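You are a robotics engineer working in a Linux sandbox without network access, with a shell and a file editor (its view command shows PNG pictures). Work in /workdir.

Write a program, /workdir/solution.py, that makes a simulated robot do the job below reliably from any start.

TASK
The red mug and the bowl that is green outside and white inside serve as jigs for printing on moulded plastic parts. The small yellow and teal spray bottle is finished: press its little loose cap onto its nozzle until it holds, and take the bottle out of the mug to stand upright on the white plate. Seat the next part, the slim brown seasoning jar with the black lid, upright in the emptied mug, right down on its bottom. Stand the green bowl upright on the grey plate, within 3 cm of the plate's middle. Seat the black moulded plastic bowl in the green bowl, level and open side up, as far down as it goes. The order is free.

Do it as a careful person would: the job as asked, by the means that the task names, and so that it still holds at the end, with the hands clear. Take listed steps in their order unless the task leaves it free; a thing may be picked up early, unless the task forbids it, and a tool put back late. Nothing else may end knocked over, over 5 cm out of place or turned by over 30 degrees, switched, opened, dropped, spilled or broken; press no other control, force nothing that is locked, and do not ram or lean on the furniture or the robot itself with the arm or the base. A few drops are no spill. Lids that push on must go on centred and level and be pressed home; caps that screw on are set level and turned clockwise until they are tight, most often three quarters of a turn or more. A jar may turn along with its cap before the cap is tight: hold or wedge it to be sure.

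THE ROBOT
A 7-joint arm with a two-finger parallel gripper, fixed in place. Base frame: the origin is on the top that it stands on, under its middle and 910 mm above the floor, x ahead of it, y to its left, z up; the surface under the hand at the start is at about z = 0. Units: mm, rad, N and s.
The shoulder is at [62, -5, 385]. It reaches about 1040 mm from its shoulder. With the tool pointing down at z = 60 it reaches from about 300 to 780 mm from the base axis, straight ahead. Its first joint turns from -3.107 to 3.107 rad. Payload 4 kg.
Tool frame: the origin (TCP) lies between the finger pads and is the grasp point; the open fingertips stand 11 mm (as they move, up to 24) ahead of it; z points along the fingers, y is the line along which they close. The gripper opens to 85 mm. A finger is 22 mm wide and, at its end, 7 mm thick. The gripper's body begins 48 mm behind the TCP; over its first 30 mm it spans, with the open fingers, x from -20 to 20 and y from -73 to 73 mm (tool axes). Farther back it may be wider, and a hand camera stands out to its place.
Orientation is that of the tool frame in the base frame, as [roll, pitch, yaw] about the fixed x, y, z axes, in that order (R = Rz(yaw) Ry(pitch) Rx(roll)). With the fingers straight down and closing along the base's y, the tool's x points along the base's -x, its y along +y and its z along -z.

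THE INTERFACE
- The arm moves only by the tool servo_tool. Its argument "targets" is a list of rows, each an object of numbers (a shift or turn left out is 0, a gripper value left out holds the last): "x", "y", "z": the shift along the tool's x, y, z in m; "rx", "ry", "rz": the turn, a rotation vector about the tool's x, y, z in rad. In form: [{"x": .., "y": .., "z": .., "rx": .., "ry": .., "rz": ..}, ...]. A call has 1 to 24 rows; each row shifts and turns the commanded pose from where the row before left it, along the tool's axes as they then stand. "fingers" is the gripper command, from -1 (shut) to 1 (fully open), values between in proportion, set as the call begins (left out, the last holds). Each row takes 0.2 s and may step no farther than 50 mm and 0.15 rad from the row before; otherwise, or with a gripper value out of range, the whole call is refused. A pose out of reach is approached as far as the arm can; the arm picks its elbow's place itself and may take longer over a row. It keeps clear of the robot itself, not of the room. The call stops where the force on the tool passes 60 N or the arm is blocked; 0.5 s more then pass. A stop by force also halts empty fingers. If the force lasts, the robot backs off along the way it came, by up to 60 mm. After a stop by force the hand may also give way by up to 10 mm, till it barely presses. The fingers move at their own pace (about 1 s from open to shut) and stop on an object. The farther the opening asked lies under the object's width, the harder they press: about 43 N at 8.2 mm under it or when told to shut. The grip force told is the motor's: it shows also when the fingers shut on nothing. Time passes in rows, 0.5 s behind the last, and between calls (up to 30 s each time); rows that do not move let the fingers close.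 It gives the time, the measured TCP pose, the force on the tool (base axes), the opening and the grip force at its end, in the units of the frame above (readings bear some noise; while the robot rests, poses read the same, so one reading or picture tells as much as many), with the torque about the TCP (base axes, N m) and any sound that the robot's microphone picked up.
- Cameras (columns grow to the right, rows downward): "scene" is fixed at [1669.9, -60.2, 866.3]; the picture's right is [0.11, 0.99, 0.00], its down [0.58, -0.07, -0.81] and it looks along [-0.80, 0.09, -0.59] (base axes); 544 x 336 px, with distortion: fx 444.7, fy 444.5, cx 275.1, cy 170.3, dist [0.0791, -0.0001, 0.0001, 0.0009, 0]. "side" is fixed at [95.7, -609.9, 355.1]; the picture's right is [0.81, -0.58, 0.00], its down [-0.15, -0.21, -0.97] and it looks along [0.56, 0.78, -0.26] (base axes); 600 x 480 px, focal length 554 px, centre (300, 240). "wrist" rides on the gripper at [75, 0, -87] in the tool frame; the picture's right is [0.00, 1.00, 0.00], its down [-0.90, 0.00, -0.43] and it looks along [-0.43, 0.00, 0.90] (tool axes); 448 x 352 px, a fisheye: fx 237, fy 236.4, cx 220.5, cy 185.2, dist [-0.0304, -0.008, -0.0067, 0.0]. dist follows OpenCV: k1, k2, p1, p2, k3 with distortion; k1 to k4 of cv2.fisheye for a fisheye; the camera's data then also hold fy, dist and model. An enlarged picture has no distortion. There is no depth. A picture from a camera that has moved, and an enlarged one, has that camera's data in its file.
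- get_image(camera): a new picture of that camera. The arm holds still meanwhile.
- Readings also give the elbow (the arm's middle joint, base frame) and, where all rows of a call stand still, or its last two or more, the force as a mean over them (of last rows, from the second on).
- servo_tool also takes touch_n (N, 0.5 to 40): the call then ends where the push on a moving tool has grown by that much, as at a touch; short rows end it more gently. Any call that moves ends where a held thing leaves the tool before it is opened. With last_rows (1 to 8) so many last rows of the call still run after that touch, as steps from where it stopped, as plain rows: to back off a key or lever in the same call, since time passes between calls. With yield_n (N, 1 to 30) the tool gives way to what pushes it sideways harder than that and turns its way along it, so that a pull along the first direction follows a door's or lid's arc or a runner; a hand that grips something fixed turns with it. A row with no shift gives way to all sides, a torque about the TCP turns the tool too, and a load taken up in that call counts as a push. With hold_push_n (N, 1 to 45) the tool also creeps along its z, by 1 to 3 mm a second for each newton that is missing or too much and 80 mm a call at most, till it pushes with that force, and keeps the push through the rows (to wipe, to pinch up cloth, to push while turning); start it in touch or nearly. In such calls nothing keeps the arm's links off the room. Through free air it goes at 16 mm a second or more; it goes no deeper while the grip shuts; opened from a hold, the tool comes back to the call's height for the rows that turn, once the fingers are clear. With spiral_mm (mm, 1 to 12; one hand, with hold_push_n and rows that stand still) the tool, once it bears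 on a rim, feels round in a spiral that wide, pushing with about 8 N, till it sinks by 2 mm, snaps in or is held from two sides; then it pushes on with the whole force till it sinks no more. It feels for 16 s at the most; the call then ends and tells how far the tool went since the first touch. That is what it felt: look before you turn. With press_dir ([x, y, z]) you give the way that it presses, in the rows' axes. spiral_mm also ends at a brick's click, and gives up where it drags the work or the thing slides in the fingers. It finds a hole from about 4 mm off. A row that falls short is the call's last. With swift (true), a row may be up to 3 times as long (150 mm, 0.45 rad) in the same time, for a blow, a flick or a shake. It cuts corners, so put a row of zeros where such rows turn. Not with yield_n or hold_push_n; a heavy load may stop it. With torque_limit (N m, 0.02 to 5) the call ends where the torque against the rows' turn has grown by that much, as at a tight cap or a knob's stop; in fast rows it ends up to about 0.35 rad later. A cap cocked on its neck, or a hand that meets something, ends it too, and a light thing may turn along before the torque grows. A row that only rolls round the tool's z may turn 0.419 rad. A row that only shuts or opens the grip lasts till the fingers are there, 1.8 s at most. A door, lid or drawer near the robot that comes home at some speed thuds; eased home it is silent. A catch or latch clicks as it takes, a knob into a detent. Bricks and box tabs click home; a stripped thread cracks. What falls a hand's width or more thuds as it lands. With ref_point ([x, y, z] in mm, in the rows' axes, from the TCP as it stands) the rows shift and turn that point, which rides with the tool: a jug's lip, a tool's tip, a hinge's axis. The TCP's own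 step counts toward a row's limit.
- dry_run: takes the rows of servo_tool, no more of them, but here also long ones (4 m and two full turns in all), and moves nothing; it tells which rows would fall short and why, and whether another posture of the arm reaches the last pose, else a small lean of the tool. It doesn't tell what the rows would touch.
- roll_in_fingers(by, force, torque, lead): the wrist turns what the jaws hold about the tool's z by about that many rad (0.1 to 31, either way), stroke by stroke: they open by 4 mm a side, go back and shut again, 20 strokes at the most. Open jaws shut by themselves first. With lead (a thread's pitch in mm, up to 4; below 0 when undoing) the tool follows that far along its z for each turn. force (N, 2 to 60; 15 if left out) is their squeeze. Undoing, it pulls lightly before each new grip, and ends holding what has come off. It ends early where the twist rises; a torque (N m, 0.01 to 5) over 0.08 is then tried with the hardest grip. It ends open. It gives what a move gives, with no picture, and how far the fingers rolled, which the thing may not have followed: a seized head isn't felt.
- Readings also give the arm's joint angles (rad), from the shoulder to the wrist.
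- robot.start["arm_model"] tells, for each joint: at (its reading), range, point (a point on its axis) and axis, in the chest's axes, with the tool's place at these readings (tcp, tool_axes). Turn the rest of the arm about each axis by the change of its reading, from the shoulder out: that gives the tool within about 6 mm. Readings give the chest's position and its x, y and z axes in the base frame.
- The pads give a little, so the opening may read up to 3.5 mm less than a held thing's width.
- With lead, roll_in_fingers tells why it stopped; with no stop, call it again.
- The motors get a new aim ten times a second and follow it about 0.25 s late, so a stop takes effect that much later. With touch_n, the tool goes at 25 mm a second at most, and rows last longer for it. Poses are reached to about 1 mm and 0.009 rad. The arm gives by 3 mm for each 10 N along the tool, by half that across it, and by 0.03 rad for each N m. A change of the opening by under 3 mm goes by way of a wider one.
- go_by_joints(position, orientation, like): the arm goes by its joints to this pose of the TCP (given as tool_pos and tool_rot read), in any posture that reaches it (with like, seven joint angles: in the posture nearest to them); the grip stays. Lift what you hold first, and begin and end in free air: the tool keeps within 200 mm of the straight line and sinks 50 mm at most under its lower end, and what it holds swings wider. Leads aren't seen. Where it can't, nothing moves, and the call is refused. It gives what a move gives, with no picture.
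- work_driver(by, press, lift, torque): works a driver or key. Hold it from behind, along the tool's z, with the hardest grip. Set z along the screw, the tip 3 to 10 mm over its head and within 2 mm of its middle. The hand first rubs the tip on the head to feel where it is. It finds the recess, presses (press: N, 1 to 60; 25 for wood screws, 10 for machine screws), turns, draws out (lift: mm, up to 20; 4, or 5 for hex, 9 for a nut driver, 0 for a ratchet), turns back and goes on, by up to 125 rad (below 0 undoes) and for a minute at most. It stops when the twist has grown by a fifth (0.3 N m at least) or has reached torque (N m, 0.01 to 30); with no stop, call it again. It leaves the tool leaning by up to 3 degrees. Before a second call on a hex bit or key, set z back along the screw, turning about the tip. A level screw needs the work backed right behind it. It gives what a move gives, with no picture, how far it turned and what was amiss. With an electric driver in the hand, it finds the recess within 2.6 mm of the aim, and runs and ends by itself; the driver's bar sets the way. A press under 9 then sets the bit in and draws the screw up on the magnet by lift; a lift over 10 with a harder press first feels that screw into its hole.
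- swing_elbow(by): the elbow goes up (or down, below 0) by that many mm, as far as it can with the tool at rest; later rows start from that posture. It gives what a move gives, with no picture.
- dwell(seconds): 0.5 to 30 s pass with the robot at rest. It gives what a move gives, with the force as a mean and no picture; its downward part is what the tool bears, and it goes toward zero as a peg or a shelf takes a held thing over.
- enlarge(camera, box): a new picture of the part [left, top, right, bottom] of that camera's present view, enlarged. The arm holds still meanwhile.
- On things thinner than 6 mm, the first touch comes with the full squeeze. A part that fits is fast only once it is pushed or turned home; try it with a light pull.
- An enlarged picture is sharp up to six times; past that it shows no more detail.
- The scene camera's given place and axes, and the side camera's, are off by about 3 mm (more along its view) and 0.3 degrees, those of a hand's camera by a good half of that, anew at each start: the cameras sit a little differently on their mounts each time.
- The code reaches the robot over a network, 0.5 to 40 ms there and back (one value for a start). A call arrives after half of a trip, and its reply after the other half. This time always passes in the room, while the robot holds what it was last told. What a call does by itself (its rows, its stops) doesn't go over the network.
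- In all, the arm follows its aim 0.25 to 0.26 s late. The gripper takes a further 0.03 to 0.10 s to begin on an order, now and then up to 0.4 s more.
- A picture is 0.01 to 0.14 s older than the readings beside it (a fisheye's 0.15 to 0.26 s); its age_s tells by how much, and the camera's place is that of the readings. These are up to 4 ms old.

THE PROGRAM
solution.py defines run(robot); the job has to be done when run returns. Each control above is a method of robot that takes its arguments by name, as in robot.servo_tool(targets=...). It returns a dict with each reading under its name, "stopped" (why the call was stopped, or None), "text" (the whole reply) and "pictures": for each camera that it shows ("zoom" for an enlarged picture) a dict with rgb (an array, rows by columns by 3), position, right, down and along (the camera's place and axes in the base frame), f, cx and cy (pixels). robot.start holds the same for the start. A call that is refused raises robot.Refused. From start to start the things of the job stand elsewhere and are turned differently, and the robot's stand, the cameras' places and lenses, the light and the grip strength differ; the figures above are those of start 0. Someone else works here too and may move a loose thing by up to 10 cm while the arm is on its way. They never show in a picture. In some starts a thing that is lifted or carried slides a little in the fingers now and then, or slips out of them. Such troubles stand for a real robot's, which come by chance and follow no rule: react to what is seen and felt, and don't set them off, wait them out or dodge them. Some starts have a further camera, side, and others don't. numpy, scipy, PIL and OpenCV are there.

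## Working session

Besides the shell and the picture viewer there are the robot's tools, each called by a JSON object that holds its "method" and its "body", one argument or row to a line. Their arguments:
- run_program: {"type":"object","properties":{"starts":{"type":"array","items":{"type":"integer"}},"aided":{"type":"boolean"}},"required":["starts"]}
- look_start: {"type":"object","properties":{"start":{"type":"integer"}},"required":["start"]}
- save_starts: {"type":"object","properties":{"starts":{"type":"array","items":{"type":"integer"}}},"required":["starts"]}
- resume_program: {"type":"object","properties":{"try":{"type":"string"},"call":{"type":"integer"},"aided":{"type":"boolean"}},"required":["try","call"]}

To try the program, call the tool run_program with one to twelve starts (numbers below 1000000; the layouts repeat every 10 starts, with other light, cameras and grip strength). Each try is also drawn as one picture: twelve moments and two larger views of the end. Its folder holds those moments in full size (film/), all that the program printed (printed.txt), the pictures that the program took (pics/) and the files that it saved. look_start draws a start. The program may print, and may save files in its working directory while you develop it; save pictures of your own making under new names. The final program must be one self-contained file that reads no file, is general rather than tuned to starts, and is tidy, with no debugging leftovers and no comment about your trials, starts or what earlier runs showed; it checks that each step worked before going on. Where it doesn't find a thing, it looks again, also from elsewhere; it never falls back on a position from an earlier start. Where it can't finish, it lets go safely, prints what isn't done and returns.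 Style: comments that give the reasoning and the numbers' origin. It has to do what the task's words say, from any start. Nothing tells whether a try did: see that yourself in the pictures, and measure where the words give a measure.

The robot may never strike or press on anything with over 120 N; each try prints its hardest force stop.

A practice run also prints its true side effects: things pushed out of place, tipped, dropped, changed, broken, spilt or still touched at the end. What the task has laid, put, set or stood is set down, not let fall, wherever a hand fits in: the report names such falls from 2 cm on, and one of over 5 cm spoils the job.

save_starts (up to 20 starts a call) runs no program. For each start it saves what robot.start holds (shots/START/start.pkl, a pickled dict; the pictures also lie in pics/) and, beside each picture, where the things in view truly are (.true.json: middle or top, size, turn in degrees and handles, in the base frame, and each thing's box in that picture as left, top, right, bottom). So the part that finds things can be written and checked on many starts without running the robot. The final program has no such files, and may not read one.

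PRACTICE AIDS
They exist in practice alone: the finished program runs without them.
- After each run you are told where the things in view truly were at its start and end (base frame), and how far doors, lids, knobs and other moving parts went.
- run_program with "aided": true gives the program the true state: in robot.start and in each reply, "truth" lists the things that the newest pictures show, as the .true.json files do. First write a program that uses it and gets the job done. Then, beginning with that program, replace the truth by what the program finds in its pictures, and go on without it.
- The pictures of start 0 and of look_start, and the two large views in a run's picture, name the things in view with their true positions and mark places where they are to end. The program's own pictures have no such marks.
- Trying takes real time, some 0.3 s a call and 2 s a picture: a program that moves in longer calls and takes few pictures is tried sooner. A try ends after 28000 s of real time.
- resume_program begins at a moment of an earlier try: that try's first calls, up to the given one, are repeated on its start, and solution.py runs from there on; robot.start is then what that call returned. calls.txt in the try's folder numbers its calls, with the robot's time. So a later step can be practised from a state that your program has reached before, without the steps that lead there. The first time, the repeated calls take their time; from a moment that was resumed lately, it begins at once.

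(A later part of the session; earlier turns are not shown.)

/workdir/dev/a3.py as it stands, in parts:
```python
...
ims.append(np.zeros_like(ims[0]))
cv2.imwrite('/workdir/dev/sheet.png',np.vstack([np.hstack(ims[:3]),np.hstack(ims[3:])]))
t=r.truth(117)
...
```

{"method": "run_program", "body": {
  "starts": [230,231,232,233,234,235,236,237,238,239],
  "aided": false
}}

```text
start 230: the program ran to its end; ended at 252 s after 193 calls; force stops 0; side effects: none; picture: runs/040_start230/film.png
truly, at the start (base frame, mm): throat spray bottle middle [680.0, -70.0, 83.0], turned 0.0 degrees; small serving plate middle [464.0, -74.0, 13.0], turned 4.0 degrees; seasoning jar middle [582.0, 88.0, 63.0], turned 87.0 degrees; mug middle [680.0, -88.0, 48.0], turned -90.0 degrees; cereal bowl middle [850.0, 150.0, 34.0], turned 0.0 degrees; side plate middle [840.0, -40.0, 10.0], turned 0.0 degrees; black plastic bowl middle [712.0, 257.0, 30.0], turned 0.0 degrees; seasoning jar flip lid middle [582.0, 88.0, 130.0], turned to -0.0 degrees (shut 0.0, open 150.0); bag of shredded cheese middle [494.0, 388.0, 54.0]; clear salad tub middle [310.0, 267.0, 43.0], turned 95.0 degrees; spinach leaf middle [340.0, 263.0, 8.0], turned 90.0 degrees; crumpled clear bag middle [628.0, 387.0, 41.0]; spinach leaf middle [278.0, 196.0, 9.0], turned 21.0 degrees; spinach leaf middle [288.0, 348.0, 9.0], turned 160.0 degrees; lid middle [670.0, 50.0, 16.0], turned 0.0 degrees; short pepper oil bottle middle [319.0, 556.0, 126.0], turned 50.0 degrees
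truly, at the end (base frame, mm): throat spray bottle middle [463.0, -74.0, 82.0], turned 0.0 degrees; small serving plate middle [464.0, -74.0, 13.0], turned 4.0 degrees; seasoning jar middle [680.0, -71.0, 70.0], turned 68.0 degrees; mug middle [680.0, -88.0, 48.0], turned -90.0 degrees; cereal bowl middle [843.0, -38.0, 40.0], turned -51.0 degrees; side plate middle [840.0, -40.0, 10.0], turned 0.0 degrees; black plastic bowl middle [843.0, -38.0, 64.0], turned -54.0 degrees; lid middle [463.0, -74.0, 166.0], turned -119.0 degrees; seasoning jar flip lid middle [680.0, -71.0, 137.0], turned to -0.0 degrees (shut 0.0, open 150.0); spinach leaf middle [340.0, 263.0, 8.0], turned 90.0 degrees; clear salad tub middle [310.0, 267.0, 43.0], turned 95.0 degrees; bag of shredded cheese middle [494.0, 388.0, 54.0]; spinach leaf middle [278.0, 196.0, 9.0], turned 21.0 degrees; crumpled clear bag middle [628.0, 387.0, 41.0]
truly, parts that move: seasoning jar flip lid turns from 0 (shut) to 150 (open) degrees: -0 at the start, -0 to 0.1 on the way, -0 at the end; salt canister spout turns from 0 (shut) to 60 (open) degrees: -0 at the start, -0 to -0 on the way, -0 at the end; egg carton lid turns from 0 (shut) to 165 (open) degrees: 6.9 at the start, 6.9 to 6.9 on the way, 6.9 at the end

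start 231: the program ran to its end; ended at 278 s after 208 calls; force stops 0; side effects: none; picture: runs/040_start231/film.png
truly, at the start (base frame, mm): throat spray bottle middle [680.0, -20.0, 83.0], turned 0.0 degrees; small serving plate middle [499.0, -11.0, 13.0], turned -99.0 degrees; seasoning jar middle [528.0, 200.0, 63.0], turned -132.0 degrees; mug middle [680.0, -38.0, 48.0], turned -90.0 degrees; cereal bowl middle [850.0, 200.0, 34.0], turned 0.0 degrees; side plate middle [840.0, 10.0, 10.0], turned 0.0 degrees; black plastic bowl middle [712.0, 307.0, 30.0], turned 0.0 degrees; seasoning jar flip lid middle [528.0, 200.0, 130.0], turned to -0.0 degrees (shut 0.0, open 150.0); clear salad tub middle [310.0, 317.0, 43.0], turned 95.0 degrees; spinach leaf middle [340.0, 313.0, 8.0], turned 90.0 degrees; spinach leaf middle [278.0, 246.0, 9.0], turned 21.0 degrees; spinach leaf middle [288.0, 398.0, 9.0], turned 160.0 degrees; bag of shredded cheese middle [494.0, 438.0, 54.0]; short pepper oil bottle middle [319.0, 606.0, 126.0], turned 50.0 degrees; crumpled clear bag middle [628.0, 437.0, 41.0]; tall pepper oil bottle middle [304.0, 686.0, 173.0], turned 50.0 degrees
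truly, at the end (base frame, mm): throat spray bottle middle [497.0, -11.0, 82.0], turned 0.0 degrees; small serving plate middle [499.0, -11.0, 13.0], turned -99.0 degrees; seasoning jar middle [681.0, -21.0, 70.0], turned 119.0 degrees; mug middle [680.0, -38.0, 48.0], turned -90.0 degrees; cereal bowl middle [838.0, 13.0, 40.0], turned -50.0 degrees; side plate middle [840.0, 10.0, 10.0], turned 0.0 degrees; black plastic bowl middle [837.0, 13.0, 64.0], turned -58.0 degrees; lid middle [497.0, -11.0, 166.0], turned -79.0 degrees; seasoning jar flip lid middle [682.0, -21.0, 137.0], turned to -0.0 degrees (shut 0.0, open 150.0); spinach leaf middle [278.0, 246.0, 9.0], turned 21.0 degrees; spinach leaf middle [340.0, 313.0, 8.0], turned 90.0 degrees; clear salad tub middle [310.0, 317.0, 43.0], turned 95.0 degrees
truly, parts that move: seasoning jar flip lid turns from 0 (shut) to 150 (open) degrees: -0 at the start, -0 to -0 on the way, -0 at the end; salt canister spout turns from 0 (shut) to 60 (open) degrees: -0 at the start, -0 to -0 on the way, -0 at the end; egg carton lid turns from 0 (shut) to 165 (open) degrees: 6.9 at the start, 6.9 to 6.9 on the way, 6.9 at the end

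start 232: the program ran to its end; ended at 311 s after 212 calls; force stops 0; side effects: none; picture: runs/040_start232/film.png
truly, at the start (base frame, mm): throat spray bottle middle [730.0, -20.0, 83.0], turned 0.0 degrees; small serving plate middle [335.0, -17.0, 13.0], turned -172.0 degrees; seasoning jar middle [604.0, 231.0, 63.0], turned -104.0 degrees; mug middle [730.0, -38.0, 48.0], turned -90.0 degrees; cereal bowl middle [900.0, 200.0, 34.0], turned 0.0 degrees; side plate middle [890.0, 10.0, 10.0], turned 0.0 degrees; black plastic bowl middle [762.0, 307.0, 30.0], turned 0.0 degrees
truly, at the end (base frame, mm): throat spray bottle middle [335.0, -16.0, 82.0], turned 0.0 degrees; small serving plate middle [335.0, -17.0, 13.0], turned -171.0 degrees; seasoning jar middle [732.0, -21.0, 70.0], turned -125.0 degrees; mug middle [730.0, -38.0, 48.0], turned -90.0 degrees; cereal bowl middle [892.0, 11.0, 40.0], turned -51.0 degrees; side plate middle [890.0, 10.0, 10.0], turned 0.0 degrees; black plastic bowl middle [893.0, 10.0, 64.0], turned -55.0 degrees; lid middle [335.0, -16.0, 166.0], turned -79.0 degrees; seasoning jar flip lid middle [732.0, -21.0, 137.0], turned to -0.0 degrees (shut 0.0, open 150.0); spinach leaf middle [328.0, 246.0, 9.0], turned 21.0 degrees
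truly, parts that move: seasoning jar flip lid turns from 0 (shut) to 150 (open) degrees: -0 at the start, -0 to -0 on the way, -0 at the end; salt canister spout turns from 0 (shut) to 60 (open) degrees: -0 at the start, -0 to -0 on the way, -0 at the end; egg carton lid turns from 0 (shut) to 165 (open) degrees: 6.9 at the start, 6.9 to 6.9 on the way, 6.9 at the end

start 233: the program ran to its end; ended at 276 s after 209 calls; force stops 0; side effects: none; picture: runs/040_start233/film.png
truly, at the start (base frame, mm): throat spray bottle middle [680.0, -70.0, 83.0], turned 0.0 degrees; small serving plate middle [475.0, -20.0, 13.0], turned -91.0 degrees; seasoning jar middle [542.0, 189.0, 63.0], turned -143.0 degrees; mug middle [680.0, -88.0, 48.0], turned -90.0 degrees; cereal bowl middle [850.0, 150.0, 34.0], turned 0.0 degrees; side plate middle [849.0, -79.0, 10.0], turned 90.0 degrees; black plastic bowl middle [712.0, 257.0, 30.0], turned 0.0 degrees; seasoning jar flip lid middle [542.0, 189.0, 130.0], turned to -0.0 degrees (shut 0.0, open 150.0); bag of shredded cheese middle [494.0, 388.0, 54.0]; clear salad tub middle [310.0, 267.0, 43.0], turned 95.0 degrees; crumpled clear bag middle [628.0, 387.0, 41.0]; spinach leaf middle [340.0, 263.0, 8.0], turned 90.0 degrees; spinach leaf middle [288.0, 348.0, 9.0], turned 160.0 degrees; spinach leaf middle [278.0, 196.0, 9.0], turned 21.0 degrees; short pepper oil bottle middle [319.0, 556.0, 126.0], turned 50.0 degrees; wide herb oil bottle middle [439.0, 609.0, 129.0], turned 50.0 degrees
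truly, at the end (base frame, mm): throat spray bottle middle [475.0, -19.0, 82.0], turned 10.0 degrees; small serving plate middle [475.0, -20.0, 13.0], turned -91.0 degrees; seasoning jar middle [683.0, -68.0, 70.0], turned 97.0 degrees; mug middle [680.0, -88.0, 48.0], turned -90.0 degrees; cereal bowl middle [850.0, -78.0, 40.0], turned -62.0 degrees; side plate middle [849.0, -79.0, 10.0], turned 90.0 degrees; black plastic bowl middle [850.0, -78.0, 64.0], turned -71.0 degrees; lid middle [475.0, -19.0, 166.0], turned -79.0 degrees; seasoning jar flip lid middle [684.0, -68.0, 137.0], turned to -0.0 degrees (shut 0.0, open 150.0); spinach leaf middle [340.0, 263.0, 8.0], turned 90.0 degrees; clear salad tub middle [310.0, 267.0, 43.0], turned 95.0 degrees; bag of shredded cheese middle [494.0, 388.0, 54.0]; spinach leaf middle [278.0, 196.0, 9.0], turned 21.0 degrees; crumpled clear bag middle [628.0, 387.0, 41.0]
truly, parts that move: seasoning jar flip lid turns from 0 (shut) to 150 (open) degrees: -0 at the start, -0 to -0 on the way, -0 at the end; salt canister spout turns from 0 (shut) to 60 (open) degrees: -0 at the start, -0 to -0 on the way, -0 at the end; egg carton lid turns from 0 (shut) to 165 (open) degrees: 6.9 at the start, 6.9 to 6.9 on the way, 6.9 at the end

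start 234: the program ran to its end; ended at 297 s after 230 calls; force stops 0; side effects: none; picture: runs/040_start234/film.png
truly, at the start (base frame, mm): throat spray bottle middle [630.0, -20.0, 83.0], turned 0.0 degrees; small serving plate middle [452.0, -18.0, 13.0], turned -180.0 degrees; seasoning jar middle [500.0, 175.0, 63.0], turned -167.0 degrees; mug middle [630.0, -38.0, 48.0], turned -90.0 degrees; cereal bowl middle [800.0, 200.0, 34.0], turned 0.0 degrees; side plate middle [790.0, 10.0, 10.0], turned 0.0 degrees; black plastic bowl middle [662.0, 307.0, 30.0], turned 0.0 degrees; seasoning jar flip lid middle [500.0, 175.0, 130.0], turned to -0.0 degrees (shut 0.0, open 150.0); bag of shredded cheese middle [444.0, 438.0, 54.0]; crumpled clear bag middle [578.0, 437.0, 41.0]; clear salad tub middle [260.0, 317.0, 43.0], turned 95.0 degrees; spinach leaf middle [290.0, 313.0, 8.0], turned 90.0 degrees; short pepper oil bottle middle [269.0, 606.0, 126.0], turned 50.0 degrees; wide herb oil bottle middle [389.0, 659.0, 129.0], turned 50.0 degrees; spinach leaf middle [238.0, 398.0, 9.0], turned 160.0 degrees; lid middle [574.0, 615.0, 83.0], turned 50.0 degrees
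truly, at the end (base frame, mm): throat spray bottle middle [453.0, -18.0, 82.0], turned 0.0 degrees; small serving plate middle [452.0, -18.0, 13.0], turned -180.0 degrees; seasoning jar middle [632.0, -21.0, 70.0], turned 84.0 degrees; mug middle [630.0, -38.0, 48.0], turned -90.0 degrees; cereal bowl middle [788.0, 13.0, 40.0], turned -51.0 degrees; side plate middle [790.0, 10.0, 10.0], turned 0.0 degrees; black plastic bowl middle [788.0, 13.0, 64.0], turned -58.0 degrees; lid middle [453.0, -18.0, 166.0], turned -79.0 degrees; seasoning jar flip lid middle [632.0, -21.0, 137.0], turned to 0.0 degrees (shut 0.0, open 150.0); salt canister spout middle [830.0, 329.0, 137.0], turned to -0.0 degrees (shut 0.0, open 60.0)
truly, parts that move: seasoning jar flip lid turns from 0 (shut) to 150 (open) degrees: -0 at the start, -0 to -0 on the way, 0 at the end; salt canister spout turns from 0 (shut) to 60 (open) degrees: -0 at the start, -0 to -0 on the way, -0 at the end; egg carton lid turns from 0 (shut) to 165 (open) degrees: 6.9 at the start, 6.9 to 6.9 on the way, 6.9 at the end

start 235: the program ran to its end; ended at 288 s after 200 calls; force stops 0; side effects: none; picture: runs/040_start235/film.png
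truly, at the start (base frame, mm): throat spray bottle middle [680.0, -20.0, 83.0], turned 0.0 degrees; small serving plate middle [409.0, 10.0, 13.0], turned 73.0 degrees; seasoning jar middle [503.0, 263.0, 63.0], turned -59.0 degrees; mug middle [680.0, -38.0, 48.0], turned -90.0 degrees; cereal bowl middle [850.0, 200.0, 34.0], turned 0.0 degrees; side plate middle [840.0, 10.0, 10.0], turned 0.0 degrees; black plastic bowl middle [712.0, 307.0, 30.0], turned 0.0 degrees; seasoning jar flip lid middle [503.0, 263.0, 130.0], turned to -0.0 degrees (shut 0.0, open 150.0); bag of shredded cheese middle [494.0, 438.0, 54.0]; clear salad tub middle [310.0, 317.0, 43.0], turned 95.0 degrees; spinach leaf middle [340.0, 313.0, 8.0], turned 90.0 degrees; crumpled clear bag middle [628.0, 437.0, 41.0]; spinach leaf middle [278.0, 246.0, 9.0], turned 21.0 degrees; spinach leaf middle [288.0, 398.0, 9.0], turned 160.0 degrees; short pepper oil bottle middle [319.0, 606.0, 126.0], turned 50.0 degrees
truly, at the end (base frame, mm): throat spray bottle middle [409.0, 11.0, 82.0], turned 3.0 degrees; small serving plate middle [409.0, 10.0, 13.0], turned 73.0 degrees; seasoning jar middle [684.0, -19.0, 70.0], turned -89.0 degrees; mug middle [680.0, -38.0, 48.0], turned -90.0 degrees; cereal bowl middle [839.0, 11.0, 40.0], turned -50.0 degrees; side plate middle [840.0, 10.0, 10.0], turned 0.0 degrees; black plastic bowl middle [839.0, 11.0, 64.0], turned -57.0 degrees; lid middle [409.0, 11.0, 166.0], turned -77.0 degrees; seasoning jar flip lid middle [683.0, -19.0, 137.0], turned to 0.0 degrees (shut 0.0, open 150.0); spinach leaf middle [278.0, 246.0, 9.0], turned 21.0 degrees
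truly, parts that move: seasoning jar flip lid turns from 0 (shut) to 150 (open) degrees: -0 at the start, -0 to -0 on the way, 0 at the end; salt canister spout turns from 0 (shut) to 60 (open) degrees: -0 at the start, -0 to -0 on the way, -0 at the end; egg carton lid turns from 0 (shut) to 165 (open) degrees: 6.9 at the start, 6.9 to 6.9 on the way, 6.9 at the end

start 236: the program ran to its end; ended at 313 s after 215 calls; force stops 0; side effects: none; picture: runs/040_start236/film.png
truly, at the start (base frame, mm): throat spray bottle middle [730.0, -20.0, 83.0], turned 0.0 degrees; small serving plate middle [361.0, 8.0, 13.0], turned -170.0 degrees; seasoning jar middle [542.0, 266.0, 63.0], turned -110.0 degrees; mug middle [730.0, -38.0, 48.0], turned -90.0 degrees; cereal bowl middle [900.0, 200.0, 34.0], turned 0.0 degrees; side plate middle [890.0, 10.0, 10.0], turned 0.0 degrees; black plastic bowl middle [716.0, 263.0, 30.0], turned 89.0 degrees; seasoning jar flip lid middle [542.0, 266.0, 130.0], turned to -0.0 degrees (shut 0.0, open 150.0); clear salad tub middle [360.0, 317.0, 43.0], turned 95.0 degrees; spinach leaf middle [328.0, 246.0, 9.0], turned 21.0 degrees; spinach leaf middle [390.0, 313.0, 8.0], turned 90.0 degrees; bag of shredded cheese middle [544.0, 438.0, 54.0]
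truly, at the end (base frame, mm): throat spray bottle middle [363.0, 9.0, 82.0], turned 0.0 degrees; small serving plate middle [361.0, 8.0, 13.0], turned -170.0 degrees; seasoning jar middle [732.0, -24.0, 70.0], turned -138.0 degrees; mug middle [730.0, -38.0, 48.0], turned -90.0 degrees; cereal bowl middle [891.0, 9.0, 40.0], turned -51.0 degrees; side plate middle [890.0, 10.0, 10.0], turned 0.0 degrees; black plastic bowl middle [891.0, 10.0, 64.0], turned 34.0 degrees; lid middle [363.0, 9.0, 166.0], turned -79.0 degrees; seasoning jar flip lid middle [732.0, -23.0, 137.0], turned to -0.0 degrees (shut 0.0, open 150.0); spinach leaf middle [328.0, 246.0, 9.0], turned 21.0 degrees
truly, parts that move: seasoning jar flip lid turns from 0 (shut) to 150 (open) degrees: -0 at the start, -0 to -0 on the way, -0 at the end; salt canister spout turns from 0 (shut) to 60 (open) degrees: -0 at the start, -0 to -0 on the way, -0 at the end

start 237: the program ran to its end; ended at 303 s after 229 calls; force stops 0; side effects: none; picture: runs/040_start237/film.png
truly, at the start (base frame, mm): throat spray bottle middle [680.0, -20.0, 83.0], turned 0.0 degrees; small serving plate middle [442.0, 39.0, 13.0], turned 92.0 degrees; seasoning jar middle [536.0, 235.0, 63.0], turned -150.0 degrees; mug middle [680.0, -38.0, 48.0], turned -90.0 degrees; cereal bowl middle [850.0, 200.0, 34.0], turned 0.0 degrees; side plate middle [840.0, 10.0, 10.0], turned 0.0 degrees; black plastic bowl middle [712.0, 307.0, 30.0], turned 0.0 degrees
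truly, at the end (base frame, mm): throat spray bottle middle [442.0, 41.0, 82.0], turned 10.0 degrees; small serving plate middle [442.0, 39.0, 13.0], turned 92.0 degrees; seasoning jar middle [686.0, -18.0, 70.0], turned -89.0 degrees; mug middle [681.0, -37.0, 48.0], turned -92.0 degrees; cereal bowl middle [838.0, 15.0, 40.0], turned -50.0 degrees; side plate middle [840.0, 10.0, 10.0], turned 0.0 degrees; black plastic bowl middle [838.0, 14.0, 64.0], turned -58.0 degrees; lid middle [442.0, 41.0, 166.0], turned -69.0 degrees; seasoning jar flip lid middle [686.0, -18.0, 137.0], turned to -0.0 degrees (shut 0.0, open 150.0); spinach leaf middle [278.0, 246.0, 9.0], turned 21.0 degrees; spinach leaf middle [340.0, 313.0, 8.0], turned 90.0 degrees; clear salad tub middle [310.0, 317.0, 43.0], turned 95.0 degrees
truly, parts that move: seasoning jar flip lid turns from 0 (shut) to 150 (open) degrees: -0 at the start, -0 to -0 on the way, -0 at the end; salt canister spout turns from 0 (shut) to 60 (open) degrees: -0 at the start, -0 to -0 on the way, -0 at the end; egg carton lid turns from 0 (shut) to 165 (open) degrees: 6.9 at the start, 6.9 to 6.9 on the way, 6.9 at the end

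start 238: the program ran to its end; ended at 301 s after 224 calls; force stops 0; side effects: none; picture: runs/040_start238/film.png
truly, at the start (base frame, mm): throat spray bottle middle [680.0, -20.0, 83.0], turned 0.0 degrees; small serving plate middle [510.0, 10.0, 13.0], turned 0.0 degrees; seasoning jar middle [531.0, 176.0, 63.0], turned 128.0 degrees; mug middle [680.0, -38.0, 48.0], turned -90.0 degrees; cereal bowl middle [850.0, 200.0, 34.0], turned 0.0 degrees; side plate middle [840.0, 10.0, 10.0], turned 0.0 degrees; black plastic bowl middle [712.0, 307.0, 30.0], turned 0.0 degrees; clear salad tub middle [310.0, 317.0, 43.0], turned 95.0 degrees; seasoning jar flip lid middle [531.0, 176.0, 130.0], turned to -0.0 degrees (shut 0.0, open 150.0); spinach leaf middle [340.0, 313.0, 8.0], turned 90.0 degrees; spinach leaf middle [288.0, 398.0, 9.0], turned 160.0 degrees; spinach leaf middle [278.0, 246.0, 9.0], turned 21.0 degrees; bag of shredded cheese middle [494.0, 438.0, 54.0]; short pepper oil bottle middle [319.0, 606.0, 126.0], turned 50.0 degrees; tall pepper oil bottle middle [304.0, 686.0, 173.0], turned 50.0 degrees
truly, at the end (base frame, mm): throat spray bottle middle [509.0, 10.0, 82.0], turned 1.0 degrees; small serving plate middle [510.0, 10.0, 13.0], turned 0.0 degrees; seasoning jar middle [683.0, -20.0, 70.0], turned 103.0 degrees; mug middle [680.0, -38.0, 48.0], turned -90.0 degrees; cereal bowl middle [836.0, 9.0, 40.0], turned 2.0 degrees; side plate middle [840.0, 10.0, 10.0], turned 0.0 degrees; black plastic bowl middle [835.0, 9.0, 64.0], turned -57.0 degrees; lid middle [509.0, 10.0, 166.0], turned -79.0 degrees; seasoning jar flip lid middle [683.0, -20.0, 137.0], turned to -0.0 degrees (shut 0.0, open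 150.0); spinach leaf middle [278.0, 246.0, 9.0], turned 21.0 degrees; spinach leaf middle [340.0, 313.0, 8.0], turned 90.0 degrees; clear salad tub middle [310.0, 317.0, 43.0], turned 95.0 degrees
truly, parts that move: seasoning jar flip lid turns from 0 (shut) to 150 (open) degrees: -0 at the start, -0 to 0.1 on the way, -0 at the end; salt canister spout turns from 0 (shut) to 60 (open) degrees: -0 at the start, -0 to -0 on the way, -0 at the end; egg carton lid turns from 0 (shut) to 165 (open) degrees: 6.9 at the start, 6.9 to 6.9 on the way, 6.9 at the end

start 239: the program ran to its end; ended at 295 s after 216 calls; force stops 0; side effects: none; picture: runs/040_start239/film.png
truly, at the start (base frame, mm): throat spray bottle middle [730.0, -20.0, 83.0], turned 0.0 degrees; small serving plate middle [494.0, 1.0, 13.0], turned -177.0 degrees; seasoning jar middle [544.0, 177.0, 63.0], turned 126.0 degrees; mug middle [730.0, -38.0, 48.0], turned -90.0 degrees; cereal bowl middle [900.0, 200.0, 34.0], turned 0.0 degrees; side plate middle [890.0, 10.0, 10.0], turned 0.0 degrees; black plastic bowl middle [719.0, 253.0, 30.0], turned 4.0 degrees; seasoning jar flip lid middle [544.0, 177.0, 130.0], turned to -0.0 degrees (shut 0.0, open 150.0)
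truly, at the end (base frame, mm): throat spray bottle middle [494.0, 0.0, 82.0], turned 0.0 degrees; small serving plate middle [494.0, 1.0, 13.0], turned -177.0 degrees; seasoning jar middle [732.0, -19.0, 70.0], turned 106.0 degrees; mug middle [730.0, -38.0, 48.0], turned -90.0 degrees; cereal bowl middle [887.0, 13.0, 40.0], turned -55.0 degrees; side plate middle [890.0, 10.0, 10.0], turned 0.0 degrees; black plastic bowl middle [886.0, 13.0, 64.0], turned -57.0 degrees; lid middle [494.0, 0.0, 166.0], turned -79.0 degrees; seasoning jar flip lid middle [732.0, -19.0, 137.0], turned to 0.0 degrees (shut 0.0, open 150.0); spinach leaf middle [328.0, 246.0, 9.0], turned 21.0 degrees; clear salad tub middle [360.0, 317.0, 43.0], turned 95.0 degrees; spinach leaf middle [390.0, 313.0, 8.0], turned 90.0 degrees
truly, parts that move: seasoning jar flip lid turns from 0 (shut) to 150 (open) degrees: -0 at the start, -0 to 0.1 on the way, 0 at the end; salt canister spout turns from 0 (shut) to 60 (open) degrees: -0 at the start, -0 to -0 on the way, -0 at the end; egg carton lid turns from 0 (shut) to 165 (open) degrees: 6.9 at the start, 6.9 to 6.9 on the way, 6.9 at the end
```

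```bash
cd /workdir; ls runs/040_start230/film; cat > dev/ends.py <<'E'
import sys,glob,cv2,numpy as np
ims=[]
for d in sorted(glob.glob('/workdir/runs/%s_*'%sys.argv[1])):
    f=sorted(glob.glob(d+'/film/*.png')); f=[x for x in f if 'wrist' not in x and 'end' not in x][-1]
    im=cv2.imread(f); h,w=im.shape[:2]; im=cv2.resize(im,(512,int(512*h/w)),interpolation=cv2.INTER_AREA); im=cv2.resize(im,(512,316))
    cv2.putText(im,d[-3:],(440,25),0,.8,(0,255,255),2); ims.append(im)
while len(ims)%3: ims.append(np.zeros_like(ims[0]))
cv2.imwrite('/workdir/dev/sheet.png',np.vstack([np.hstack(ims[i:i+3]) for i in range(0,len(ims),3)]))
E
python3 dev/ends.py 040
```

```text
00_0s.png
01_39s.png
02_51s.png
03_73s.png
04_89s.png
05_107s.png
06_120s.png
07_141s.png
08_166s.png
09_197s.png
10_218s.png
11_252s.png
```

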